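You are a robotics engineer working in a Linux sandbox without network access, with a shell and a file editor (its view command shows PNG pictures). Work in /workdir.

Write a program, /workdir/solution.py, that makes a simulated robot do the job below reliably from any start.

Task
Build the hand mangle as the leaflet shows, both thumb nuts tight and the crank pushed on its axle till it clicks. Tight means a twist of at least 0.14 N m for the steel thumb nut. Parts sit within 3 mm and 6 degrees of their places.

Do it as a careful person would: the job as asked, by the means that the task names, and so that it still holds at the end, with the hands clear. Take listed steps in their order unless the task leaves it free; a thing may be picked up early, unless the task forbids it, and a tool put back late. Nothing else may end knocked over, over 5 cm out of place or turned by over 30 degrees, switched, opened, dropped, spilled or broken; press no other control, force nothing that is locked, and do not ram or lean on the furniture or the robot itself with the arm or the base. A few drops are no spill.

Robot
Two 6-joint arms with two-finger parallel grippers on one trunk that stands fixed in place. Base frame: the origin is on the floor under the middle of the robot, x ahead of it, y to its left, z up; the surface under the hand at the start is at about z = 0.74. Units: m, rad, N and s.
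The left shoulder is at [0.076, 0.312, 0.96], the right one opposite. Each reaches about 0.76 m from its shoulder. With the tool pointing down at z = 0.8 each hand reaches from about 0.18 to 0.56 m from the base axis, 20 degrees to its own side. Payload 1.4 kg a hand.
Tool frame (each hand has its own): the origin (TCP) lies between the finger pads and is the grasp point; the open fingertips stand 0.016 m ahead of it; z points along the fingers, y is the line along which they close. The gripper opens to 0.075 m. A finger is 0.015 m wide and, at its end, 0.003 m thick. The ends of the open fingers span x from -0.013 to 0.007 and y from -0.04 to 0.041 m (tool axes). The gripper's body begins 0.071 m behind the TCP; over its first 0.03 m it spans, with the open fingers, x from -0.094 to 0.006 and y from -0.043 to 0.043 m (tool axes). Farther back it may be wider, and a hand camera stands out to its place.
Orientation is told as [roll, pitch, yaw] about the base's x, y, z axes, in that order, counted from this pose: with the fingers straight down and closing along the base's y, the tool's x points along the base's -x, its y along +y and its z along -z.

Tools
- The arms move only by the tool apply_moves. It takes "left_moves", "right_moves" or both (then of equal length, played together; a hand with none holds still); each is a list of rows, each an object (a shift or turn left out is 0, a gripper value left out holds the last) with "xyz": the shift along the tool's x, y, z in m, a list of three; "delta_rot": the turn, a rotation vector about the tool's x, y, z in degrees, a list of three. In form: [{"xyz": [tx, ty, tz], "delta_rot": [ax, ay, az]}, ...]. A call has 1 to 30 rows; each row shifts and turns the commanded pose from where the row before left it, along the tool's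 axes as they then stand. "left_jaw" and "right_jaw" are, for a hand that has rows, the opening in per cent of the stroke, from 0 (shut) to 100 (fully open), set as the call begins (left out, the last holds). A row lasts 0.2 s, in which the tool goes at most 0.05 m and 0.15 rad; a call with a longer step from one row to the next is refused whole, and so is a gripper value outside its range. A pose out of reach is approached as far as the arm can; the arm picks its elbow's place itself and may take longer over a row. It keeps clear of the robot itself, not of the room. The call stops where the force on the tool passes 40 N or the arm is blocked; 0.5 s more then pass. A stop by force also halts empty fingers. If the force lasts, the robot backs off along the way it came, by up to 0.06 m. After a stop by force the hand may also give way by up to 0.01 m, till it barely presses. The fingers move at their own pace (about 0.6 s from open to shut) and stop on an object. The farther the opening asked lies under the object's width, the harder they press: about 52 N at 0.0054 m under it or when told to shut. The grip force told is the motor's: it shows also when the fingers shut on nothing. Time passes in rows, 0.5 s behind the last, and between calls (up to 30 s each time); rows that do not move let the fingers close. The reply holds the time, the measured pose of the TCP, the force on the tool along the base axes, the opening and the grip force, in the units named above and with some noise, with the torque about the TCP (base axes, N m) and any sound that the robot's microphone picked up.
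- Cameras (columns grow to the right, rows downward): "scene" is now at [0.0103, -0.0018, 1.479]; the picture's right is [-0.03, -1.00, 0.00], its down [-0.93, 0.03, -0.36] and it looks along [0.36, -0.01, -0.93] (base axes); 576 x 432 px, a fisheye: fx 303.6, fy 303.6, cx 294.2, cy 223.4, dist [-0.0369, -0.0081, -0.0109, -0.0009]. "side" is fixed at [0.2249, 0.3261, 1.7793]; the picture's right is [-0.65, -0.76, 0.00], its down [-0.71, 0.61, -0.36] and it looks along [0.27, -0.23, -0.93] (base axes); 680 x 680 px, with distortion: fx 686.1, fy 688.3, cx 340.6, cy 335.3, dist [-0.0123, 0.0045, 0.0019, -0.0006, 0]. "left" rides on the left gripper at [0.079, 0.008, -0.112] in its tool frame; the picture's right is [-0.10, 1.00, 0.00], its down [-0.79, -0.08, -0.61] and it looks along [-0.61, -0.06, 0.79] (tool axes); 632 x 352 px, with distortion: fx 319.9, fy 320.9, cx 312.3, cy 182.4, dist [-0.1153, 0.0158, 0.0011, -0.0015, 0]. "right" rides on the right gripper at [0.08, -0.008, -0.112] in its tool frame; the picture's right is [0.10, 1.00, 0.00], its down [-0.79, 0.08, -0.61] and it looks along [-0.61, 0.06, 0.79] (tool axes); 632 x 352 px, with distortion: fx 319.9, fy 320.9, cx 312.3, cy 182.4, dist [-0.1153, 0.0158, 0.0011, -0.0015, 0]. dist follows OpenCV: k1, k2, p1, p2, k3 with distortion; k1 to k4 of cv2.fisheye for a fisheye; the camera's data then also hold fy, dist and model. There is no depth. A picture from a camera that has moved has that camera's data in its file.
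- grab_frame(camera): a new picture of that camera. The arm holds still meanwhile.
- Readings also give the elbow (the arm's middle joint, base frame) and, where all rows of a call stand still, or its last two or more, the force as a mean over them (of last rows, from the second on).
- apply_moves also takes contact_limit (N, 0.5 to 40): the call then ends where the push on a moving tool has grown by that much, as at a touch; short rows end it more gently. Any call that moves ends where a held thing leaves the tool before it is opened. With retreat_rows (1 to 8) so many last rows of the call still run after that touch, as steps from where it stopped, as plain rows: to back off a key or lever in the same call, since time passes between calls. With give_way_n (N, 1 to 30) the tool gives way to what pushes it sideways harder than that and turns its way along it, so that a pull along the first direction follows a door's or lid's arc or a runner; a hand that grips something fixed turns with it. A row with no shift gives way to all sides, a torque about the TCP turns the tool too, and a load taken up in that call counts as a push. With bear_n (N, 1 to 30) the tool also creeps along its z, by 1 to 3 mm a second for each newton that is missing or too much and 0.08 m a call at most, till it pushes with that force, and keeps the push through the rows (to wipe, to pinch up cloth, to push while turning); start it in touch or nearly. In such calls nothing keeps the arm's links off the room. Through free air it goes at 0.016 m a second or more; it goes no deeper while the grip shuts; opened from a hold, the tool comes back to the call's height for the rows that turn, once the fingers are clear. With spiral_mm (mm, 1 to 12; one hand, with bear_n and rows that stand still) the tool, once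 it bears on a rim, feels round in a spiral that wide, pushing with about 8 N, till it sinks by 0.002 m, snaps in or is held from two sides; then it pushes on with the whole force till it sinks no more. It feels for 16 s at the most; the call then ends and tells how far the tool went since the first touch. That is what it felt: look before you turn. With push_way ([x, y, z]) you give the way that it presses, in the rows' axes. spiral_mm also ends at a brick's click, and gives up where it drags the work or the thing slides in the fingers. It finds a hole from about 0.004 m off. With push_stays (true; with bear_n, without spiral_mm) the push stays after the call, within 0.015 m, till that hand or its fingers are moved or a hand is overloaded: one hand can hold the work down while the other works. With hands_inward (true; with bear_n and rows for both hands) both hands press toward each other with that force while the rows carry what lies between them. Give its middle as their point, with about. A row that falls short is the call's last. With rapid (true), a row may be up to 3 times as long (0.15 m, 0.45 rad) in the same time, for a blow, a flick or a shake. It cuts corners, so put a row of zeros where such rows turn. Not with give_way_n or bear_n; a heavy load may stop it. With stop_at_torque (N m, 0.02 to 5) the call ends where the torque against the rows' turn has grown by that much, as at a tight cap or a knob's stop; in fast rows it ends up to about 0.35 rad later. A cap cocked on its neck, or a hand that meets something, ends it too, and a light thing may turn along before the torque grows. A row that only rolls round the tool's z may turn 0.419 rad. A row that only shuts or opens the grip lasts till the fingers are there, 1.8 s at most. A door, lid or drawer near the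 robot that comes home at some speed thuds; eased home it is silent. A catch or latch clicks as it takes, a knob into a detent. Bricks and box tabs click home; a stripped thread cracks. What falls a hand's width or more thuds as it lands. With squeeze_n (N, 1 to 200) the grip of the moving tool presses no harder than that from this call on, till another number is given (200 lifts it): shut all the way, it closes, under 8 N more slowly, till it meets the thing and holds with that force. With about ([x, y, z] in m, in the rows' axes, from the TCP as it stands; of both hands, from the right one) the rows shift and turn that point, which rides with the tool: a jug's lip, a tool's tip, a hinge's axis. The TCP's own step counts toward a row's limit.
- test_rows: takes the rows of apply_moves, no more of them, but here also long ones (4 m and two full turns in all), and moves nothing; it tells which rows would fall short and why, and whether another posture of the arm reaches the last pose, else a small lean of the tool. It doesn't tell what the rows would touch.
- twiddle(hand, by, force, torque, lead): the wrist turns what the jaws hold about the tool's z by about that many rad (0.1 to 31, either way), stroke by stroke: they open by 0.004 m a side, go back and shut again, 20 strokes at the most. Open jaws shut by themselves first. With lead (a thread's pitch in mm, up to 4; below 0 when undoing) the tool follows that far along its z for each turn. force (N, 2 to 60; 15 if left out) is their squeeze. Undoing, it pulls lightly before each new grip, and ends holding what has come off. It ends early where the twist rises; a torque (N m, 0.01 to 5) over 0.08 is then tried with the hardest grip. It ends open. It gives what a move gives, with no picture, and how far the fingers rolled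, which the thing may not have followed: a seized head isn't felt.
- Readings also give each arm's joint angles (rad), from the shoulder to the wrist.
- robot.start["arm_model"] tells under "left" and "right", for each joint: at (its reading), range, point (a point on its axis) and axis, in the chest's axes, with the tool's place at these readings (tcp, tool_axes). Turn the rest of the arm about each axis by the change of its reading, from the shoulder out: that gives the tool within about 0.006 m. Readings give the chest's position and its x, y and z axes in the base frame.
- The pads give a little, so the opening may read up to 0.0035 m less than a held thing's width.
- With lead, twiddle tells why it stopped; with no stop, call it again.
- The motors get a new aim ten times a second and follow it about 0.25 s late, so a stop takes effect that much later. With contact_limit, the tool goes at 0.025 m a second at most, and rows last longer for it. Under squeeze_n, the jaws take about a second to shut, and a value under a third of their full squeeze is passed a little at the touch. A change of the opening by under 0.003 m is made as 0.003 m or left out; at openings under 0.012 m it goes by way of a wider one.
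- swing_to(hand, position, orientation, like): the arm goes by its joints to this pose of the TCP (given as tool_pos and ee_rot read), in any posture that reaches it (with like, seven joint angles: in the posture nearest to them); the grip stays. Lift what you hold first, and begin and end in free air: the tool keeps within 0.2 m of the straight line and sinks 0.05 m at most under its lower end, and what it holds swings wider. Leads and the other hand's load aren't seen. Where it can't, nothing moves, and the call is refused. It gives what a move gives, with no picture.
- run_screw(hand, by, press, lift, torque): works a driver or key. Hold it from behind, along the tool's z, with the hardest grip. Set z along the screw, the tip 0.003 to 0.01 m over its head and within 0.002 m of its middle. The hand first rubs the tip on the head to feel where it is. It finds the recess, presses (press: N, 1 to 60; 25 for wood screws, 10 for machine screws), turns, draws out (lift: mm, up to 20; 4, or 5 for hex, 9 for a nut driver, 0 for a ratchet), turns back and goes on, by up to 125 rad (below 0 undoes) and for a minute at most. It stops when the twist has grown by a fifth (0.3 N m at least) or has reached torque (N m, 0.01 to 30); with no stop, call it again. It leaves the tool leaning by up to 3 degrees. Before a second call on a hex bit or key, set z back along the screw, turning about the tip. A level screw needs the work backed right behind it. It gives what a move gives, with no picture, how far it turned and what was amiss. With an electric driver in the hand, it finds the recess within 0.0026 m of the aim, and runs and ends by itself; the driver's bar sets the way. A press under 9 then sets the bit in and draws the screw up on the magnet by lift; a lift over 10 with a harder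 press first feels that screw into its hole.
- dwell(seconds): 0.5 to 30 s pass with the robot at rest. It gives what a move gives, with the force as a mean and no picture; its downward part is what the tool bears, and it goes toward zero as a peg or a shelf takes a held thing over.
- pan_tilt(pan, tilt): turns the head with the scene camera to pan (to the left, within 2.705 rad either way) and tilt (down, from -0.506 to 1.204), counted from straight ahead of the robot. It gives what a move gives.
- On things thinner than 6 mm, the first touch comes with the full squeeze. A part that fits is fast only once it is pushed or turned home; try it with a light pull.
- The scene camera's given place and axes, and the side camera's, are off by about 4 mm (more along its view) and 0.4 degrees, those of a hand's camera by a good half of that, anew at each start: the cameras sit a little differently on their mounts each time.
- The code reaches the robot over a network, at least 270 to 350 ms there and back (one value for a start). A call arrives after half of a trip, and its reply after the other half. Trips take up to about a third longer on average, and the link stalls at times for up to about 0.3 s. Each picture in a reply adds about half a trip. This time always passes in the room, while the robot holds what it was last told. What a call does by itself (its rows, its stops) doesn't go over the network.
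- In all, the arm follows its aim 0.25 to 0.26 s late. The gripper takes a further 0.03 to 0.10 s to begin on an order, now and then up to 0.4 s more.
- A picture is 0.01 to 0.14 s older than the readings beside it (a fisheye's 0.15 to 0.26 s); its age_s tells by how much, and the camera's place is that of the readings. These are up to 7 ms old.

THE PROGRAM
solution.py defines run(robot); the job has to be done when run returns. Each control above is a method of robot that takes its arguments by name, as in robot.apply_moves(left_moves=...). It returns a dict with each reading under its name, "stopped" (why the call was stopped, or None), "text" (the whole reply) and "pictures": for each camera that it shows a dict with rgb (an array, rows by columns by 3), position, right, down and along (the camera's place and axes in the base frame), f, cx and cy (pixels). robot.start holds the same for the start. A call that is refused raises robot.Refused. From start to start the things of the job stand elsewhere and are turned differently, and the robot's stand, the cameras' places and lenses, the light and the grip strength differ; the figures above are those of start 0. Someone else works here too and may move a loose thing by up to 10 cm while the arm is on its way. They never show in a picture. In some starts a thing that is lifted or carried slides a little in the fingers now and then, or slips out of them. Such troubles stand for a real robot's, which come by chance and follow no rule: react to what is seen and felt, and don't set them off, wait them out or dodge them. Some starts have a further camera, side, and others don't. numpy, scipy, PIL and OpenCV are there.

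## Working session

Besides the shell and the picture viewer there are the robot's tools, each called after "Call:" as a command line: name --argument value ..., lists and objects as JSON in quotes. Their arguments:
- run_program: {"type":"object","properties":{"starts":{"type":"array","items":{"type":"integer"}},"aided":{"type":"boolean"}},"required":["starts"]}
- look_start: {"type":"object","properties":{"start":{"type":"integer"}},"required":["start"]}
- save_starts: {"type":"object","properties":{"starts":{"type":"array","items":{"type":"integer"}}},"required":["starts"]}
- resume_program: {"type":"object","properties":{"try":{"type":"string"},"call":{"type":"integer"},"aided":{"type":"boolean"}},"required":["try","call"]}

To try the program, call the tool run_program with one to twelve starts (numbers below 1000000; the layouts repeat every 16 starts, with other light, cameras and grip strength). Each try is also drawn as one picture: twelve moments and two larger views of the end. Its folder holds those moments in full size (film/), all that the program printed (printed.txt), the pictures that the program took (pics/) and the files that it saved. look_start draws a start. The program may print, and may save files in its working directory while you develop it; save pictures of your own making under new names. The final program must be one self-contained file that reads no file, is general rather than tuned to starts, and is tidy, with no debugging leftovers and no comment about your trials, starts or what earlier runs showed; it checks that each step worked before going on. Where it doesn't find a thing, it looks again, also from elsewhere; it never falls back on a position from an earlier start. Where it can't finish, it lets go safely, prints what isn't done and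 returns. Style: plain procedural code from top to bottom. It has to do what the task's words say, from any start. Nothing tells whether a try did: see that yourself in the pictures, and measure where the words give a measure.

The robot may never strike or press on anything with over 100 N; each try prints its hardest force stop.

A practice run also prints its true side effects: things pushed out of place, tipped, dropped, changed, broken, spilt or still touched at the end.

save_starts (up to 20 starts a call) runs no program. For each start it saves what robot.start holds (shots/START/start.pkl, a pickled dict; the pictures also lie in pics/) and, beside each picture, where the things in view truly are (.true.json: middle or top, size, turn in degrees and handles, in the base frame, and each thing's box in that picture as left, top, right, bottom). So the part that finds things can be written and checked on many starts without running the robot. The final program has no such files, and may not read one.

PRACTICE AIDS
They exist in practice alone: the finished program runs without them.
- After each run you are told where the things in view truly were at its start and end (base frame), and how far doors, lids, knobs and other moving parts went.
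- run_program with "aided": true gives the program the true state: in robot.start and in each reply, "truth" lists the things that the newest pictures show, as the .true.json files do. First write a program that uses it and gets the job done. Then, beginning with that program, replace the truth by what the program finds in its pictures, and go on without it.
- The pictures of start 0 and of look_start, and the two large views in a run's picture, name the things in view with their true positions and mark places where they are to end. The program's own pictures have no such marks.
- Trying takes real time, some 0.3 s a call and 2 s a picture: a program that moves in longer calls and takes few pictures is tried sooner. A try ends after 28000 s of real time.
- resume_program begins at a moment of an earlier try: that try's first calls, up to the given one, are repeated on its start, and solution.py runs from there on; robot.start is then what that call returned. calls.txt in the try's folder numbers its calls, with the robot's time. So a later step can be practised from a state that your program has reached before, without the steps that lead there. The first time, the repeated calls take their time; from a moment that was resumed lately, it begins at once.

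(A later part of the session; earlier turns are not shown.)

```bash
cd /workdir; wc -l src/*.py dev/*.py; ls runs
```

```text
   152 src/a_geometry.py
   165 src/b_shapes.py
   155 src/c_belief.py
   353 src/d_seeing.py
   269 src/d_spotting.py
   279 src/e_moving.py
   247 src/f_planning.py
    61 src/g_start.py
   180 src/h_handling.py
   167 src/i_building.py
    32 dev/arm1.py
     6 dev/arm2.py
    16 dev/arm3.py
    16 dev/arm4.py
    21 dev/ba0.py
    80 dev/ba1.py
    20 dev/draw.py
    37 dev/e1.py
    25 dev/e2.py
    58 dev/e3.py
    26 dev/e4.py
    55 dev/exp_lib.py
    22 dev/fake.py
     4 dev/fixed.py
    19 dev/geo.py
   111 dev/harness.py
    38 dev/kin.py
    38 dev/logs.py
    12 dev/ov.py
    18 dev/parts.py
    69 dev/pparts.py
    14 dev/show.py
  2028 dev/sol.py
     7 dev/sub.py
    13 dev/t1.py
    21 dev/t2.py
    15 dev/t_a.py
    13 dev/t_b.py
    38 dev/t_c.py
    28 dev/t_d.py
    16 dev/t_e.py
    36 dev/t_ekf.py
    29 dev/t_eye.py
    20 dev/t_f.py
    10 dev/t_g.py
    24 dev/t_h.py
    15 dev/t_i.py
    48 dev/t_j.py
    17 dev/t_k.py
    14 dev/t_l.py
    10 dev/t_m.py
    11 dev/t_n.py
    14 dev/t_told.py
    12 dev/tools_truth.py
    15 dev/tri.py
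   168 dev/v_core.py
    43 dev/x_first.py
    43 dev/x_second.py
    20 dev/x_survey.py
  5493 total
002_start0
003_start0
004_start0
005_start0
005_start3
005_start5
006_start0
006_start3
006_start5
007_start1
007_start10
007_start11
007_start2
007_start3
007_start4
007_start5
007_start6
007_start8
007_start9
008_start0
008_start12
008_start15
008_start7
009_start1
009_start12
009_start3
009_start7
010_start1
010_start7
011_start1
011_start7
```

```bash
cd /workdir; cat src/a_geometry.py src/b_shapes.py src/c_belief.py
```

```text
"""Builds the hand mangle.

Everything is reckoned in the frame of the work board: the origin lies on the board under the middle of the
mangle's base, x points away from the robot, y along the rollers, z up. Shapes are given in mm, poses in m.
"""
import itertools
import os

os.environ.setdefault("OMP_NUM_THREADS", "1")
os.environ.setdefault("OPENBLAS_NUM_THREADS", "1")

import cv2
import numpy as np
from scipy.spatial import ConvexHull
from scipy.spatial.transform import Rotation

cv2.setNumThreads(1)
MM = 1e-3
DEG = np.pi / 180
EX, EY, EZ = np.eye(3)


# ---------------------------------------------------------------- poses (single or stacked)

def unit(v):
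    return v / np.maximum(np.linalg.norm(v, axis=-1, keepdims=True), 1e-12)


def pose(R=np.eye(3), p=(0, 0, 0)):
    T = np.zeros(np.broadcast_shapes(np.shape(R)[:-2], np.shape(p)[:-1]) + (4, 4))
    T[..., :3, :3], T[..., :3, 3], T[..., 3, 3] = R, p, 1
    return T


def shift(p):
    return pose(p=p)


def at(x=0, y=0, z=0):
    return shift(np.array([x, y, z]) * MM)


def spin(v):
    v = np.array(v, float)
    return pose(Rotation.from_rotvec(v.reshape(-1, 3)).as_matrix().reshape(v.shape[:-1] + (3, 3)))


def turn(axis, angle):
    return spin(np.multiply.outer(angle, axis))


def twist(x):
    return pose(spin(x[..., 3:])[..., :3, :3], x[..., :3])


def untwist(T):
    v = Rotation.from_matrix(T[..., :3, :3].reshape(-1, 3, 3)).as_rotvec()
    return np.concatenate([T[..., :3, 3], v.reshape(T.shape[:-2] + (3,))], -1)


def inv(T):
    R = np.swapaxes(T[..., :3, :3], -1, -2)
    return pose(R, -(R @ T[..., :3, 3:])[..., 0])


def move(T, P):
    P = np.asarray(P)
    if P.ndim == 1:
        return T[..., :3, :3] @ P + T[..., :3, 3]
    return P @ np.swapaxes(T[..., :3, :3], -1, -2) + T[..., None, :3, 3]


def adjoint(T):
    R, p = T[:3, :3], T[:3, 3]
    return np.block([[R, np.cross(p, R.T).T], [np.zeros((3, 3)), R]])


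def bend(a, b):
    """The shortest turn that takes direction a into direction b."""
    axis = np.cross(a, b)
    return turn(unit(axis), np.arctan2(np.linalg.norm(axis), np.dot(a, b)))


def about(point, R):
    return shift(point) @ R @ shift(-np.asarray(point))


def grid(*axes):
    return np.stack(np.meshgrid(*axes, indexing='ij'), -1).reshape(-1, len(axes))


def products(*sets):
    out = np.eye(4)[None]
    for s in sets:
        out = (out[:, None] @ np.reshape(s, (1, -1, 4, 4))).reshape(-1, 4, 4)
    return out


def turns(axis, n):
    return turn(axis, np.arange(n) * 2 * np.pi / n)


# ---------------------------------------------------------------- the arms' kinematics

SIDE = {'left': 1, 'right': -1}
OTHER = {'left': 'right', 'right': 'left'}
DOWN = turn(EY, np.pi)
Q_LOW = np.array([-2.583, -1.535, 0.035, -1.535, 0.035, -2.059])
Q_HIGH = np.array([3.019, 2.059, 3.054, 1.535, 3.106, 2.059])
FLANGE = at(166.3, 0, -44) @ turn(EY, np.pi / 2)


def chain(hand, q):
    """The frames of elbow, wrist and tool at the joint angles q, in the robot's base frame."""
    s = SIDE[hand]
    upper = at(60, 300 * s, 960) @ turn(EZ, -s * q[..., 0]) @ at(20) @ turn(EY, q[..., 1])
    elbow = upper @ at(z=264) @ turn(EY, q[..., 2] - np.pi / 2)
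    wrist = elbow @ at(245, 0, 60) @ turn(EY, q[..., 3])
    return elbow, wrist, wrist @ at(74) @ turn(EZ, s * (q[..., 4] - np.pi / 2)) @ turn(EX, -s * q[..., 5]) @ FLANGE


def forward(hand, q):
    return chain(hand, q)[2]


def inverse(hand, T):
    """Joint angles for the tool poses T, and the room left to the nearest limit (rad; negative: out of reach)."""
    s = SIDE[hand]
    F = T @ inv(FLANGE)
    W = F[..., :3, 3] - [0.06, 0.3 * s, 0.96]
    swing = np.arctan2(W[..., 1], W[..., 0])
    R = turn(EZ, -swing) @ F
    pitch, yaw = np.arctan2(-R[..., 2, 0], R[..., 0, 0]), np.arcsin(R[..., 1, 0].clip(-1, 1))
    roll = np.arctan2(-R[..., 1, 2], R[..., 1, 1])
    r, h = np.hypot(W[..., 0], W[..., 1]) - 0.02 - 0.074 * np.cos(pitch), W[..., 2] + 0.074 * np.sin(pitch)
    a, b = 0.264, np.hypot(0.245, 0.06)
    c = (r * r + h * h - a * a - b * b) / (2 * a * b)
    knee = np.arccos(c.clip(-1, 1))
    q1 = np.arctan2(r, h) - np.arctan2(b * np.sin(knee), a + b * np.cos(knee))
    q2 = knee + np.arctan2(0.06, 0.245)
    q = np.stack([-s * swing, q1, q2, pitch - q1 - q2 + np.pi / 2, np.pi / 2 + s * yaw, -s * roll], -1)
    return q, np.minimum(np.minimum(q - Q_LOW, Q_HIGH - q).min(-1), (0.97 - c) * 1.5)


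def jacobian(hand, q, point=(0, 0, 0)):
    """How a point of the tool shifts and how the tool turns (base axes) with each joint."""
    T = forward(hand, np.asarray(q)[..., None, :] + np.eye(7, 6) * 1e-6) @ shift(point)
    D = T[..., :6, :, :] - T[..., 6:, :, :]
    S = D[..., :3, :3] @ np.swapaxes(T[..., 6:, :3, :3], -1, -2)
    return np.swapaxes(np.concatenate([D[..., :3, 3], S[..., [2, 0, 1], [1, 2, 0]]], -1), -1, -2) / 1e-6


# ---------------------------------------------------------------- shapes, made of convex pieces

def hull(points, colour, blunt=0):
    """A convex piece. The edges of a blunt one are rounded and count for less in a picture."""
    V = np.array(points, float) * MM
    H = ConvexHull(V)
    planes, face = np.unique(H.equations.round(7) + 0., axis=0, return_inverse=True)
    edges = [(*V[np.delete(corners, k)], planes[face[i], :3], planes[face[j], :3])
             for i, corners in enumerate(H.simplices) for k, j in enumerate(H.neighbors[i])
             if i < j and planes[face[i], :3] @ planes[face[j], :3] < 0.9999]
    V = V[H.vertices]
    mid = (V.min(0) + V.max(0)) / 2
    return dict(V=V, planes=planes, edges=edges, colour=colour, blunt=blunt, faces=H.points[H.simplices],
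                mid=mid, radius=np.linalg.norm(V - mid, axis=1).max())


def box(x, y, z, colour, blunt=0):
    return hull(grid(x, y, z), colour, blunt)


def circle(r, h, centre=(0, 0), axis=2, n=28):
    a = np.arange(n) * 2 * np.pi / n
    return np.roll(np.c_[centre[0] + r * np.cos(a), centre[1] + r * np.sin(a), np.full(n, h)], axis + 1, axis=1)


def rod(profile, colour, centre=(0, 0), axis=2):
    return hull(np.vstack([circle(r, h, centre, axis) for r, h in profile]), colour)


def outside(pieces, P):
    """How far the points P lie outside the pieces, at least."""
    return np.min([(P @ c['planes'][:, :3].T + c['planes'][:, 3]).max(-1) for c in pieces], axis=0)


def shape(pieces, holes=(), step=3):
    """Pieces with points along their edges. A row of 'edges' holds place, direction, the two faces' normals,
    weight, sort (0 a corner, 1 a crease, 2 the rim of a hole, 3 a line on a round surface), spacing and gloss."""
    rows = []
    for c in pieces:
        for a, b, m, n in c['edges']:
            length = np.linalg.norm(b - a)
            count = max(1, round(min(length / MM / step, 6 + length / MM / step / 2)))
            rows += [np.r_[a + (t + .5) / count * (b - a), (b - a) / length, m, n, 1 / (1 + c['blunt']),
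                           3 * (m @ n > .93), length / count, c['colour'] == 'steel'] for t in range(count)]
    E = np.array(rows)
    out, side = unit(E[:, 6:9] + E[:, 9:12]), unit(E[:, 6:9] - E[:, 9:12])
    over, left, right = (outside(pieces, E[:, :3] + 2e-4 * d) < 0 for d in (out, side, -side))
    crease = over & (left != right) & (E[:, 13] == 0)
    E[crease, 13] = 1
    E = E[crease | ~(over | left | right)]
    for r, h, centre, axis, sign in holes:
        C = circle(r, h, centre, axis, 16) * MM
        normal, outward = np.eye(3)[axis] * sign, unit(C - C.mean(0))
        E = np.vstack([E, np.c_[C, np.cross(normal, outward), [normal] * 16, -outward, [[1, 2, r * MM * .4, 0]] * 16]])
    V = np.vstack([c['V'] for c in pieces])
    mid = (V.min(0) + V.max(0)) / 2
    return dict(pieces=pieces, edges=E, V=V, mid=mid, radius=np.linalg.norm(V - mid, axis=1).max())


def skin(pieces, step):
    """Points all over the pieces' surfaces, about step mm apart."""
    P = [c['V'] for c in pieces]
    for corners in np.concatenate([c['faces'] for c in pieces]):
        n = int(np.linalg.norm(corners - np.roll(corners, 1, 0), axis=1).max() / MM / step * 2) + 1
        w = grid(np.arange(n + 1), np.arange(n + 1))
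        w = w[w.sum(1) <= n] / n
        P.append(np.c_[w, 1 - w.sum(1)] @ corners)
    P = np.vstack(P)
    P = P[outside(pieces, P) > -1e-5]
    P = P[np.argsort(-np.linalg.norm(P - P.mean(0), axis=1))]
    return P[np.unique(np.floor(P / MM / step + .5), axis=0, return_index=True)[1]]


BOTH = (1, -1)
BOARD_X, BOARD_Y, TABLE_Z = (-249, 99), (-384.5, 361.3), -11
FRAME_JIGS, ROLLER_JIGS, APRON_JIG, BAR_JIG = (-20, 55), (341, 277), -255, (-190, -10)
STUD_X, STUD_Y, STUD_TOP, BASE_TOP, FRAME_TOP, SOCKET_X = 17.5, 97, 158, 22, 116, -55


def board_shape():
    P = [box(BOARD_X, BOARD_Y, (TABLE_Z, 0), 'brown')]
    for s in BOTH:
        P += [box((x + 9 * s, x + 15.8 * s), (171, 219), (0, 12), 'wood') for x in FRAME_JIGS]
        P += [box((-65 + 52 * e, -65 + 68 * e), (y + 16.4 * s, y + 21.3 * s), (0, 8), 'wood')
              for y in ROLLER_JIGS for e in BOTH]
        P += [box((-15 + 61 * s, -15 + 68.6 * s), (-30, 30), (0, 7), 'wood'),
              box((-45, 15), (131.2 * s, 138.7 * s), (0, 7), 'wood'),
              box((-35, 35), (APRON_JIG + 6.6 * s, APRON_JIG + 13.4 * s), (0, 12.2), 'wood')]
    return shape(P, step=4)


def base_shape():
    P = [box((-75, 44), (-129, 129), (0, BASE_TOP), 'wood', 9)]
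    for s in BOTH:
        P += [hull([(x, STUD_Y * s + e * y, BASE_TOP + z) for x in (-27, 27)
                    for y, z in ((8.6, 0), (14, 0), (14, 6), (10.4, 6), (8.6, 3))], 'green', 1) for e in BOTH]
        P += [box((28.8 * s, 31.5 * s), (-50, 50), (BASE_TOP, 27), 'wood', 1),
              box((SOCKET_X + 6.7 * s, SOCKET_X + 12.9 * s), (-58, 58), (BASE_TOP, 36), 'wood'),
              box((SOCKET_X - 6.7, SOCKET_X + 6.7), (50.7 * s, 58 * s), (BASE_TOP, 36), 'wood'),
              rod([(3, BASE_TOP), (3, STUD_TOP - 1), (2, STUD_TOP)], 'steel', (STUD_X * s, STUD_Y * s))]
    return shape(P)


def frame_shape():
    P = [box((7.2 * s, 28 * s), (-7.8, 7.8), (0, 94), 'green') for s in BOTH]
    return shape(P + [box((-7.2, 7.2), (-7.8, 7.8), (0, 22), 'green')], [(3.7, 94, (STUD_X, 0), 2, 1)], 2)


def bearing_shape(colour, upper):
    """An H of two flanges and a web with a V groove; the upper one is upside down and has a pin."""
    P = []
    cheek = ((13, 0), (9.8, 0), (8.5, 3), (8.5, 15.7), (9.8, 18.7), (13, 18.7))
    for s in BOTH:
        parts = [[(s * x, y, z) for y in (-13, 13) for x, z in ((0, 0), (5.3, 0), (6.6, 3), (6.6, 18.7), (0, 12.1))]]
        parts += [[(s * x, e * y, z) for y, z in cheek for x in (13, 6.6 if z else 5.3)] for e in BOTH]
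        P += [hull([(x, y, 18.7 - z if upper else z) for x, y, z in part], colour) for part in parts]
    if upper:
        P.append(rod([(4, 18.7), (4, 25.7), (2.5, 27.7)], colour))
    return shape(P, step=1.5)


def roller_shape(colour, long_end):
    return shape([rod([(17, -83), (17, 83)], colour, axis=1)] +
                 [rod([(6, 83 * s), (6, (end - 1.5) * s), (4.5, end * s)], 'steel', axis=1)
                  for s, end in ((1, 115), (-1, long_end))], step=2.5)


def pan_shape():
    P = [box((-26.2, 26.2), (-79.2, 79.2), (0, 1.5), 'grey')]
    for s in BOTH:
        P += [box((26.2 * s, 27.8 * s), (-80.8, 80.8), (0, 18), 'grey'),
              box((-26.2, 26.2), (79.2 * s, 80.8 * s), (0, 18), 'grey')]
    return shape(P)


def finger_shape(s):
    knuckle = [(x, s * y, -11) for x in (-26, 6.5) for y in (0, 7.5)]
    tip = [(x, s * y, 16) for x in (-6.5, 6.5) for y in (0, 2.8)]
    root = [(x, s * y, z) for x in (-72, 6.5) for y in (4.4, 25) for z in (-53, -62)]
    return shape([hull(tip + knuckle, 'black'), hull(knuckle + root, 'black', 3)])


SHAPES = dict(
    board=board_shape(), base=base_shape(), frame=frame_shape(), pan=pan_shape(),
    lower_bearing=bearing_shape('brass', False), upper_bearing=bearing_shape('black', True),
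    lower_roller=roller_shape('cream', 115), upper_roller=roller_shape('blue', 138),
    buffer=shape([rod([(8.9, 0), (10.1, 6), (10.1, 10), (8.9, 16)], 'red')],
                 [(4.6, 16, (0, 0), 2, 1), (4.6, 0, (0, 0), 2, -1)], 1.5),
    bar=shape([box((-27, 27), (-112, 112), (0, 14), 'wood')],
              [(3.8, 14, (STUD_X * s, STUD_Y * s), 2, 1) for s in BOTH]),
    nut=shape([rod([(6, 0), (6, 6)], 'steel'), rod([(12, 6), (12, 17)], 'steel')],
              [(3.3, 17, (0, 0), 2, 1), (3.3, 0, (0, 0), 2, -1)], 1.5),
    apron=shape([box((-6, 6), (-50, 50), (0, 47.5), 'wood'), box((-19.7, 19.7), (-74.7, 74.7), (47.5, 55.7), 'wood', 1)]),
    crank=shape([rod([(12, 0), (12, -21)], 'red', axis=1), box((-11.6, 11.6), (-18.4, -11.7), (-71.4, -9.6), 'red', 1),
                 rod([(12, -18.4), (12, -58), (10, -60)], 'wood', (-60, 0), 1)], [(7.6, 0, (0, 0), 1, 1)], 2))
FINGERS = {s: finger_shape(s) for s in BOTH}
PALM = shape([box((-94, 8), (-48, 48), (-101, -64), 'black')], step=50)
LEAFLET = hull([(x + z * .25, y, z) for x in (122, 300) for y in (-290, 330) for z in (-11, 320)], 'white')
ROOM = shape([box((-280, 900), (-900, 900), (-60, TABLE_Z), 'wood'), LEAFLET,
              box((-280, 400), (-900, -500), (-11, 45), 'white')], step=900)
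UNKNOWN = shape([box((-290, 120), (-460, 400), (-11, 35), 'white')], step=900)
TRUNK = shape([box((-200, 155), (-375, 375), (820, 890), 'black'), box((-200, 70), (-80, 80), (0, 1600), 'black')] +
              [box((0, 125), (245 * s, 355 * s), (890, 1010), 'black') for s in BOTH], step=900)


# ---------------------------------------------------------------- what is known: one Kalman filter
# Its state holds where the robot stands, how each arm and camera differs from its readings, and where each
# thing lies. A thing's pose is given on the board or, while it is held, in the tool.

KINDS = dict(base='base', pan='pan', frame_1='frame', frame_2='frame', lower_bearing_1='lower_bearing',
             lower_bearing_2='lower_bearing', lower_roller='lower_roller', upper_roller='upper_roller',
             upper_bearing_1='upper_bearing', upper_bearing_2='upper_bearing', buffer_1='buffer', buffer_2='buffer',
             bar='bar', nut_1='nut', nut_2='nut', apron='apron', crank='crank')
SKIN = {kind: skin(SHAPES[kind]['pieces'], max(5, SHAPES[kind]['radius'] / MM / 10)) for kind in set(KINDS.values())}
ARM_TERMS = dict(zero=([0] * 6, [15, 25, 25, 45, 45, 45]), flex=([0, -12, -5, -35, -80, 0], [1, 15, 15, 30, 60, 40]),
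                 play=([-2, -1, 0, 0, -1, -.5], [1.5] * 6), mount=([0] * 6, [9, 5, 5, 6, 12, 2]),
                 eye=([0] * 6, [3, 3, 3, 4, 4, 4]), drift=([0] * 6, [.8, .8, .8, 2.5, 2.5, 2.5]))
SLOT = {key: np.arange(6) + 6 * i for i, key in
        enumerate(['stand', 'head', *itertools.product(SIDE, ARM_TERMS), *KINDS])}
SAG = np.array([2, 2, -4, 12, 1, 8]) * 1e-3
DRAG = np.array([7, 20, 13, 10, 10, 10]) * 1e-3
STIFFNESS = np.array([80, 80, 80, 13, 10, 10])
WEIGHT_AT = np.array([-40, 0, -100]) * MM
world = {}
things = {}
arms = {}
album = []


def begin(start):
    """Sets up the filter from the first readings."""
    n = 6 * len(SLOT)
    world.update(X=np.zeros(n), P=np.eye(n) * 1e-6, stand=at(-550, 0, -751), home=None, last={})
    things.clear()
    album.clear()
    for hand in SIDE:
        tool = read_tool(start, hand)
        q = inverse(hand, tool)[0]
        arms[hand] = dict(q=q, aim=q, seen_at=q, opening=start[hand + '_opening'], lag=np.array([SAG + DRAG, SAG - DRAG]),
                          sighted=False, adrift=False, busy=False, eye=inv(tool) @ read_camera(start['pictures'][hand]))
        for term, (mean, spread) in ARM_TERMS.items():
            forget((hand, term), np.array(spread) * 1e-3)
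            world['X'][SLOT[hand, term]] = np.array(mean) * 1e-3


def read_tool(reply, hand):
    return pose(Rotation.from_euler('xyz', reply[hand + '_ee_rot']).as_matrix(), reply[hand + '_tool_pos']) @ DOWN


def read_camera(picture):
    u, _, v = np.linalg.svd(np.array([picture['right'], picture['down'], picture['along']], float).T)
    return pose(u @ v, picture['position'])


def spread(mm, mrad):
    return np.r_[np.ones(3) * mm, np.ones(3) * mrad] * 1e-3


def forget(key, sigma):
    i = SLOT[key]
    world['X'][i] = world['P'][i] = world['P'][:, i] = 0
    world['P'][i, i] = np.square(sigma)


def loosen(key, sigma):
    world['P'][SLOT[key], SLOT[key]] += np.square(sigma)


def own_doubt(kind, T, sigma):
    """The covariance of a shape's twist, from the spread of its middle along the axes that T is given in."""
    A = adjoint(pose(T[:3, :3].T, SHAPES[kind]['mid']))
    return A @ np.diag(np.square(sigma)) @ A.T


def put(name, T, sigma, hand=None, seat=None):
    """Takes a thing to be at T; sigma is along the axes of the board, or of the hand that holds it.
    A thing that is built in also has its seat."""
    things[name] = dict(T=T, hand=hand, seat=seat)
    if not hand:
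        world['last'][name] = T
    forget(name, sigma)
    world['P'][np.ix_(SLOT[name], SLOT[name])] = own_doubt(KINDS[name], T, sigma)


def stand(X=None):
    """The robot's base frame on the board."""
    return twist((world['X'] if X is None else X)[..., SLOT['stand']]) @ world['stand']


def table():
    """The place where the board was found, seen from where it is now."""
    return at() if world['home'] is None else stand() @ inv(world['home'])


def arm_frame(hand, X):
    shoulder = at(60, 300 * SIDE[hand], 960)
    return stand(X) @ shoulder @ twist(X[..., SLOT[hand, 'mount']]) @ inv(shoulder)


def joint_error(hand, q, lag, X):
    lever = jacobian(hand, q, WEIGHT_AT)[..., 2, :]
    return X[..., SLOT[hand, 'zero']] + X[..., SLOT[hand, 'flex']] * lever + X[..., SLOT[hand, 'play']] * np.tanh(lag / .003)


def tool(hand, q=None, X=None):
    """Where the tool truly is when the joints read q."""
    X, arm = world['X'] if X is None else X, arms[hand]
    q = arm['q'] if q is None else q
    true = q + joint_error(hand, q, arm['aim'] - arm['q'], X)
    return arm_frame(hand, X) @ forward(hand, true) @ twist(X[..., SLOT[hand, 'drift']])


def joints(hand, T, exact=True):
    """The joint readings that bring the tool to T, and the room left to the joints' limits."""
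    X, arm = world['X'], arms[hand]
    true, room = inverse(hand, inv(arm_frame(hand, X)) @ T @ inv(twist(X[SLOT[hand, 'drift']])))
    q = true - joint_error(hand, arm['q'], arm['aim'] - arm['q'], X)
    if exact:
        q = true - joint_error(hand, q, arm['aim'] - arm['q'], X)
    return q, np.minimum(np.minimum(q - Q_LOW, Q_HIGH - q).min(-1), room + .05)


def own_pose(name, X=None):
    return things[name]['T'] @ twist((world['X'] if X is None else X)[SLOT[name]])


def where(name):
    hand = things[name]['hand']
    return tool(hand) @ own_pose(name) if hand else own_pose(name)


def held(hand):
    return next((name for name, thing in things.items() if thing['hand'] == hand), None)


def lost():
    """Where the things were last that are missing now; they may still be there."""
    return {name: T for name, T in world['last'].items() if name not in things}


def built_in():
    return [name for name, thing in things.items() if thing['seat'] is not None]


def jolt(mm):
    """Allows for a shift of the base in its jig, with all that is built on it."""
    A = np.zeros((len(world['X']), 6))
    for name in {'base', *built_in()} & things.keys():
        A[SLOT[name]] = adjoint(inv(own_pose(name))) * np.array([1, 1, 0, 0, 0, 7]) * mm * MM
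    world['P'] += A @ A.T


def shape_of(name):
    return SHAPES[KINDS[name]]


def middle(name):
    return move(where(name), shape_of(name)['mid'])
```

```bash
cd /workdir; cat src/d_seeing.py
```

```text
# ---------------------------------------------------------------- fitting shapes to a picture's edges

FINGER_NAMES = ('finger_1', 'finger_2')


def project(pic, P):
    """Points in the camera's frame to pixels."""
    z = np.maximum(P[..., 2], 1e-3)
    x, y, d = P[..., 0] / z, P[..., 1] / z, pic['dist']
    r2 = x * x + y * y
    if pic['model'] == 'fisheye':
        r = np.sqrt(r2) + 1e-9
        t = np.arctan(r)
        s = t * np.polyval([d[3], d[2], d[1], d[0], 1], t * t) / r
        u, v = x * s, y * s
    else:
        r2 = np.minimum(r2, 2.5)
        s = 1 + r2 * (d[0] + r2 * (d[1] + r2 * d[4]))
        u, v = x * s + 2 * d[2] * x * y + d[3] * (r2 + 2 * x * x), y * s + d[2] * (r2 + 2 * y * y) + 2 * d[3] * x * y
    return np.stack([pic['f'] * u + pic['cx'], pic['fy'] * v + pic['cy']], -1)


def in_picture(pic, P, border=3):
    uv, size = project(pic, P), np.array(pic['rgb'].shape[1::-1])
    return (P[..., 2] > .02) & ((uv > border) & (uv < size - 1 - border)).all(-1)


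def sample(image, uv):
    flat = uv.reshape(-1, 2).astype(np.float32)
    padded = np.vstack([flat, np.zeros((1000 - len(flat) % 1000, 2), np.float32)]).reshape(-1, 1000, 2)
    values = cv2.remap(image, padded, None, cv2.INTER_LINEAR, borderMode=cv2.BORDER_REPLICATE)
    return values.reshape(padded.size // 2, -1)[:len(flat)].reshape(*uv.shape[:-1], *image.shape[2:])


def camera(pic, X=None):
    X, hand = world['X'] if X is None else X, pic['hand']
    if 'view' in pic:
        return pic['view']
    if hand:
        return tool(hand, X=X) @ arms[hand]['eye'] @ twist(X[..., SLOT[hand, 'eye']])
    return stand(X) @ pic['read'] @ twist(X[..., SLOT['head']])


def bodies(pic, X=None):
    """All that a picture may show: name -> (shape, pose in the camera's frame)."""
    X, hand = world['X'] if X is None else X, pic['hand']
    view = inv(camera(pic, X))
    out = {'board': (SHAPES['board'], view)}
    if hand:
        grip = inv(arms[hand]['eye'] @ twist(X[SLOT[hand, 'eye']]))
        out['palm'] = (PALM, grip)
        out.update({name: (FINGERS[s], grip @ shift(EY * s * pic['opening'] / 2)) for name, s in zip(FINGER_NAMES, BOTH)})
    out.update({name: (shape_of(name), view @ T) for name, T in lost().items()})
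    for name, thing in things.items():
        if thing['hand'] in (None, hand):
            out[name] = (shape_of(name), (grip if thing['hand'] else view) @ own_pose(name, X))
    return out


def hidden(P, posed):
    """Which points (camera's frame) lie behind one of the posed shapes."""
    distance = np.linalg.norm(P, axis=1)
    rays, out = P / distance[:, None], np.zeros(len(P), bool)
    for body, M in posed:
        for c in body['pieces']:
            mid = move(M, c['mid'])
            near = np.flatnonzero(~out & (mid @ mid - (rays @ mid) ** 2 < c['radius'] ** 2))
            if len(near):
                normals = c['planes'][:, :3] @ M[:3, :3].T
                slope = rays[near] @ normals.T
                t = (normals @ M[:3, 3] - c['planes'][:, 3] - 8e-5) / np.where(np.abs(slope) < 1e-9, 1e-9, slope)
                enter, leave = np.where(slope < 0, t, 0).max(1), np.where(slope >= 0, t, 9).min(1)
                out[near[enter < np.minimum(leave, distance[near])]] = True
    return out


def facing_edges(body, eye):
    """The edge points that face an eye (shape's frame)."""
    E = body['edges']
    ray = unit(eye - E[:, :3])
    a, b = (ray * E[:, 6:9]).sum(1), (ray * E[:, 9:12]).sum(1)
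    low, high = np.minimum(a, b), np.maximum(a, b)
    return np.flatnonzero(np.choose(E[:, 13].astype(int), [(high > 0) & ((low < 0) | (low > .08)), low > 0, a > .2, a * b < 0]))


def edge_weight(E, eye):
    """An outline counts for more than an edge between two faces in view."""
    ray = eye - E[:, :3]
    return E[:, 12] * np.where(np.minimum((ray * E[:, 6:9]).sum(1), (ray * E[:, 9:12]).sum(1)) > 0, .5, 1)


def lit(upward):
    """Glossy steel stands out where it faces up; elsewhere it mirrors what it lies on."""
    return np.clip(.15 + 2 * upward, .15, 1)


def visible_edges(pic, posed, names):
    found = {}
    for name in names:
        body, M = posed[name]
        i = facing_edges(body, inv(M)[:3, 3])
        C = move(M, body['edges'][i, :3])
        inside = in_picture(pic, C)
        found[name] = i[inside], C[inside]
    covered = hidden(np.vstack([C for i, C in found.values()]), posed.values())
    parts = np.split(covered, np.cumsum([len(i) for i, C in found.values()]))
    return {name: i[~part] for (name, (i, C)), part in zip(found.items(), parts) if (~part).sum() > 5}


def edge_geometry(pic, body, M, i):
    """For edge points: pixel, normal in the picture, how a twist of the shape moves them along it, and weight."""
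    E = body['edges'][i]
    C = move(M, E[:, :3])
    uv = project(pic, C)
    D = np.stack([project(pic, C + 1e-5 * M[:3, k]) - uv for k in range(3)], 2) / 1e-5
    tangent = np.einsum('nij,nj->ni', D, E[:, 3:6])
    normal = unit(tangent)[:, ::-1] * [1, -1]
    g = np.einsum('ni,nij->nj', normal, D)
    weight = edge_weight(E, inv(M)[:3, 3]) * np.minimum(np.linalg.norm(tangent, axis=1) * E[:, 14] / 3, 1)
    weight *= lit(unit(E[:, 6:9] + E[:, 9:12]) @ (pic['up'] @ M[:3, :3]) + 2 * (1 - E[:, 15]))
    return uv, normal, np.c_[g, np.cross(E[:, :3], g)], weight


def find_edges(pic, uv, normal, reach):
    """The offset along the normal to the likeliest edge within reach pixels, and how sure it is."""
    s = np.arange(-reach - 1.5, reach + 1.6, .5)
    across = np.array([-1.2, 0, 1.2])[:, None] * (normal[:, ::-1] * [1, -1])[:, None, None]
    line = sample(pic['image'], uv[:, None, None] + s[:, None, None] * normal[:, None, None] + across).mean(2)
    step = np.linalg.norm(line[:, 3:] - line[:, :-3], axis=2)
    contrast = step / np.sqrt((line[:, 3:] + line[:, :-3]).mean(2) / 2 + 20)
    s = (s[3:] + s[:-3]) / 2
    peak = (step[:, 1:-1] >= step[:, :-2]) & (step[:, 1:-1] > step[:, 2:])
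    score = peak * np.sqrt(contrast[:, 1:-1]) * np.exp(-(s[1:-1] / reach) ** 2)
    rows, k = np.arange(len(uv)), score.argmax(1) + 1
    sure = np.clip((contrast[rows, k] - .35) / 1.5, 0, 1) * peak.any(1)
    # an edge's true place shows in the light itself, not in the picture's gamma-coded values
    light = (line + 8) ** 2
    step = np.linalg.norm(light[:, 3:] - light[:, :-3], axis=2)
    near = (k[:, None] + [-1, 0, 1]).clip(1, len(s) - 2)
    k = near[rows, step[rows[:, None], near].argmax(1)]
    a, b, c = step[rows, k - 1], step[rows, k], step[rows, k + 1]
    return s[k] + (.25 * (a - c) / np.minimum(a - 2 * b + c, -1e-6)).clip(-.5, .5), sure


def edge_terms(pic, body, M, i, reach):
    uv, normal, J, weight = edge_geometry(pic, body, M, i)
    return (J, *find_edges(pic, uv, normal, reach), weight)


def edge_evidence(terms, x, reach):
    """Robust normal equations of edge terms at the twist x, and the share of the edges that is matched."""
    J, offset, sure, weight = terms
    miss = offset - J @ x
    w = sure * weight / (1 + (miss * 4 / reach) ** 2) ** 2 / (reach / 2) ** 2
    return J.T @ (J * w[:, None]), J.T @ (w * offset), weight @ ((sure > .12) * np.exp(-(miss / .8) ** 2)) / (weight.sum() + 1e-9)


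def fit_one(pic, body, M, doubt, others):
    """Fits one shape from the guess M, whose twist has the covariance doubt. Returns pose, match and amount."""
    guess, prior = M, np.linalg.inv(doubt)
    for k, reach in enumerate((4, 3, 2, 1.5)):
        if k % 2 == 0:
            seen = visible_edges(pic, {**others, 'it': (body, M)}, ['it'])
        if not seen:
            return M, 0, 0
        terms, x, off = edge_terms(pic, body, M, seen['it'], reach), np.zeros(6), untwist(inv(guess) @ M)
        for _ in range(3):
            H, b, match = edge_evidence(terms, x, reach)
            x = np.linalg.solve(H + prior, b - prior @ off)
        M = M @ twist(x)
    return M, match, terms[3].sum()


def camera_slopes(pic, X):
    """How the camera's own twist depends on the state: on the board, and on the hand."""
    hand = pic['hand']
    used = np.concatenate([SLOT['stand']] + ([SLOT[hand, term] for term in ARM_TERMS] if hand else [SLOT['head']]))
    on_board, on_hand = np.zeros((2, 6, len(X)))
    on_board[:, used] = untwist(inv(camera(pic, X)) @ camera(pic, X + np.eye(len(X))[used] * 1e-6)).T / 1e-6
    if hand:
        on_hand[:, SLOT[hand, 'eye']] = np.eye(6)
    return on_board, on_hand


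def fit_all(pic, X, names, reaches):
    """One iterated update of the filter, begun at X. Returns state, information and (match, amount) per thing."""
    prior = np.linalg.inv(world['P'])
    on_board, on_hand = camera_slopes(pic, X)
    H, matches = prior, {}
    for k, reach in enumerate(reaches):
        posed, blocks = bodies(pic, X), {}
        if k % 2 == 0:
            seen = visible_edges(pic, posed, names)
        for name, i in seen.items():
            body, M = posed[name]
            carried = name in FINGER_NAMES or name in things and things[name]['hand']
            A = -adjoint(inv(M)) @ (on_hand if carried else on_board)
            if name in things:
                A[:, SLOT[name]] += np.eye(6)
            # no shape is exact, so no picture pins it down better than this
            slack = .3 if name in FINGER_NAMES else .15
            blocks[name] = edge_terms(pic, body, M, i, reach), A, np.diag(spread(slack, slack / body['radius']) ** 2)
        dx = np.zeros(len(X))
        for _ in range(3):
            H, g = prior.copy(), prior @ (world['X'] - X)
            for name, (terms, A, noise) in blocks.items():
                h, b, match = edge_evidence(terms, A @ dx, reach)
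                soften = np.linalg.inv(np.eye(6) + h @ noise)
                H += A.T @ soften @ h @ A
                g += A.T @ soften @ b
                matches[name] = match, terms[3].sum()
            dx = np.linalg.solve(H, g)
        X = X + dx
    return X, H, matches


def edge_maps(pic):
    """For eight directions: how near each pixel is to an edge that runs that way."""
    if 'maps' not in pic:
        smooth = cv2.GaussianBlur(pic['image'], (0, 0), .8)
        gx, gy = cv2.Sobel(smooth, -1, 1, 0) / 5.3, cv2.Sobel(smooth, -1, 0, 1) / 5.3
        xx, xy, yy = (gx * gx).sum(2), (gx * gy).sum(2), (gy * gy).sum(2)
        strength = np.clip((np.sqrt((xx + yy) / (smooth.mean(2) + 20)) - .3) / 1.2, 0, 1)
        angle = .5 * np.arctan2(2 * xy, xx - yy)
        pic['maps'] = np.stack([strength * np.cos(angle - k * np.pi / 8) ** 8 for k in range(8)]).astype(np.float32)
    return pic['maps']


def widened(pic, size):
    """The edge maps made size pixels lenient, with clutter counting against them and an empty border."""
    if ('wide', size) not in pic:
        wide = np.stack([cv2.GaussianBlur(cv2.dilate(m, np.ones((size, size))), (0, 0), size * .3) for m in edge_maps(pic)])
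        pic['wide', size] = np.pad(wide - .7 * wide.mean(0), ((0, 0), (1, 1), (1, 1)))
    return pic['wide', size]


def support(maps, bins, uv, weights=None):
    u, v = np.moveaxis((uv + 1.5).astype(np.int32), -1, 0)
    return np.average(maps[bins, v.clip(0, maps.shape[1] - 1), u.clip(0, maps.shape[2] - 1)], -1, weights)


def direction_bins(normal):
    return np.round(np.arctan2(normal[..., 1], normal[..., 0]) / np.pi * 8).astype(int) % 8


def peaks(score, places, apart, count):
    """The indices of the best scores whose places lie apart."""
    score, best = score.astype(float), []
    while len(best) < count and score.max() > -np.inf:
        best.append(score.argmax())
        score[(np.abs(places - places[best[-1]]) <= apart).all(1)] = -np.inf
    return best


def likely_views(pic, names, doubt, count):
    """Twists of the camera, drawn from its doubt and bred toward those under which the shapes' edges are found."""
    posed = bodies(pic)
    seen = visible_edges(pic, posed, names)
    if not seen:
        return np.zeros((1, 6))
    rows = []
    for name, i in seen.items():
        body, M = posed[name]
        uv, normal, J, weight = edge_geometry(pic, body, M, i)
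        rows.append(np.c_[move(M, body['edges'][i, :3]), J @ adjoint(inv(M)), direction_bins(normal), weight])
    rows = np.vstack(rows)
    rows = rows[np.searchsorted(np.cumsum(rows[:, 10]), np.linspace(0, rows[:, 10].sum(), 252)[1:-1])]
    C, J, bins = rows[:, :3], rows[:, 3:9], rows[:, 9].astype(int)
    rng, firmness = np.random.default_rng(0), np.linalg.inv(doubt)
    trials = rng.normal(size=(count, 6)) @ np.linalg.cholesky(doubt).T * 1.2
    for width in (11, 9, 7, 5, 5, 3):
        maps = widened(pic, width)
        score = np.concatenate([support(maps, bins, project(pic, move(batch, C)))
                                for batch in np.array_split(inv(twist(trials)), len(trials) // 300 + 1)])
        score -= .002 * (trials @ firmness * trials).sum(1)
        best = trials[peaks(score, trials @ np.linalg.cholesky(J.T @ J / len(J) + 1e-3 * firmness), width / 5, 25)]
        step = np.linalg.cholesky(np.linalg.inv(J.T @ J / len(J) / (width / 4) ** 2 + 2 * firmness))
        trials = np.vstack([best, np.repeat(best, 40, 0) + rng.normal(size=(40 * len(best), 6)) @ step.T])
    return best[:4]


def agreement(matches, names):
    """How well, and on how many edges, the named shapes agree with a picture."""
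    rows = [matches[name] for name in names if name in matches]
    amount = sum(n for m, n in rows)
    return sum(m * n for m, n in rows) / (amount + 10), amount


def update(pic, names, guides, search=0):
    """Fits the filter to a picture. With search, it first tries so many views for the shapes named as guides.
    Returns the state, its covariance, the matches and the guides' agreement."""
    starts, reaches, P = [world['X']], (5, 4, 3, 2, 1.5, 1.5), world['P']
    if search:
        A = camera_slopes(pic, world['X'])[guides == FINGER_NAMES]
        doubt = A @ P @ A.T + np.diag(spread(.1, .1) ** 2)
        starts = world['X'] + likely_views(pic, guides, doubt, search) @ np.linalg.solve(doubt, A @ P)
    X, H, matches = max((fit_all(pic, X, names, reaches) for X in starts), key=lambda fit: agreement(fit[2], guides))
    wrong = [name for name, (match, amount) in matches.items() if match < .25 and name in things and name != 'base']
    if wrong:
        X, H, rest = fit_all(pic, X, [name for name in names if name not in wrong], (2, 1.5))
        matches.update(rest)
    P = np.linalg.inv(H)
    return X, (P + P.T) / 2, matches, agreement(matches, [name for name in guides if name not in wrong])


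def take_picture(robot, name):
    pic = dict(robot.grab_frame(camera=name)['pictures'][name], hand=name if name in SIDE else None)
    pic.update(image=pic['rgb'].astype(np.float32), read=read_camera(pic), up=read_camera(pic)[2, :3], matches={})
    if pic['hand']:
        arm = arms[name]
        pic.update(opening=arm['opening'])
        # the arm's unexplained error fades into a new one as the arm moves
        kept, i = np.exp(-np.linalg.norm(arm['q'] - arm['seen_at']) / .6 - .03), SLOT[name, 'drift']
        world['X'][i] *= kept
        world['P'][i] *= kept
        world['P'][:, i] *= kept
        loosen((name, 'drift'), np.array(ARM_TERMS['drift'][1]) * 1e-3 * np.sqrt(1 - kept ** 2))
        arm['seen_at'] = arm['q']
    loosen('stand', np.array([.1, .1, 0, 0, 0, .3]) * 1e-3)
    jolt(.1)
    for thing in things.keys() - {'base'}:
        loosen(thing, spread(.1, 1))
    return pic


def digest(pic, search=0):
    """Learns from a picture, searching more widely if it does not show what was expected."""
    hand = pic['hand']
    if hand and not arms[hand]['sighted']:
        X, P, matches, (match, amount) = update(pic, FINGER_NAMES, FINGER_NAMES, 1500)
        if match > .5:
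            world.update(X=X, P=P)
            arms[hand]['sighted'] = True
    names = ['board'] + [name for name in bodies(pic) if name in things]
    guides = ['board'] + [name for name in names[1:] if not things[name]['hand']]
    A = camera_slopes(pic, world['X'])[0]
    unsure = np.diag(A @ world['P'] @ A.T)[3:].max() > .008 ** 2
    X, P, matches, (match, amount) = update(pic, names, guides, search or 4000 * unsure)
    if match < .5 and amount > 80 and hand:
        calm = world['P'].copy()
        loosen('stand', np.array([12, 12, 0, 0, 0, 25]) * 1e-3)
        loosen((hand, 'zero'), spread(8, 15))
        wider = update(pic, names, guides, 4000)
        if wider[3][0] > match + .1:
            X, P, matches, (match, amount) = wider
        world['P'] = calm
    pic.update(matches=matches, match=match, sound=match > .35 or amount <= 80)
    if pic['sound']:
        world.update(X=X, P=P)
    pic['view'] = camera(pic)
    return pic
```

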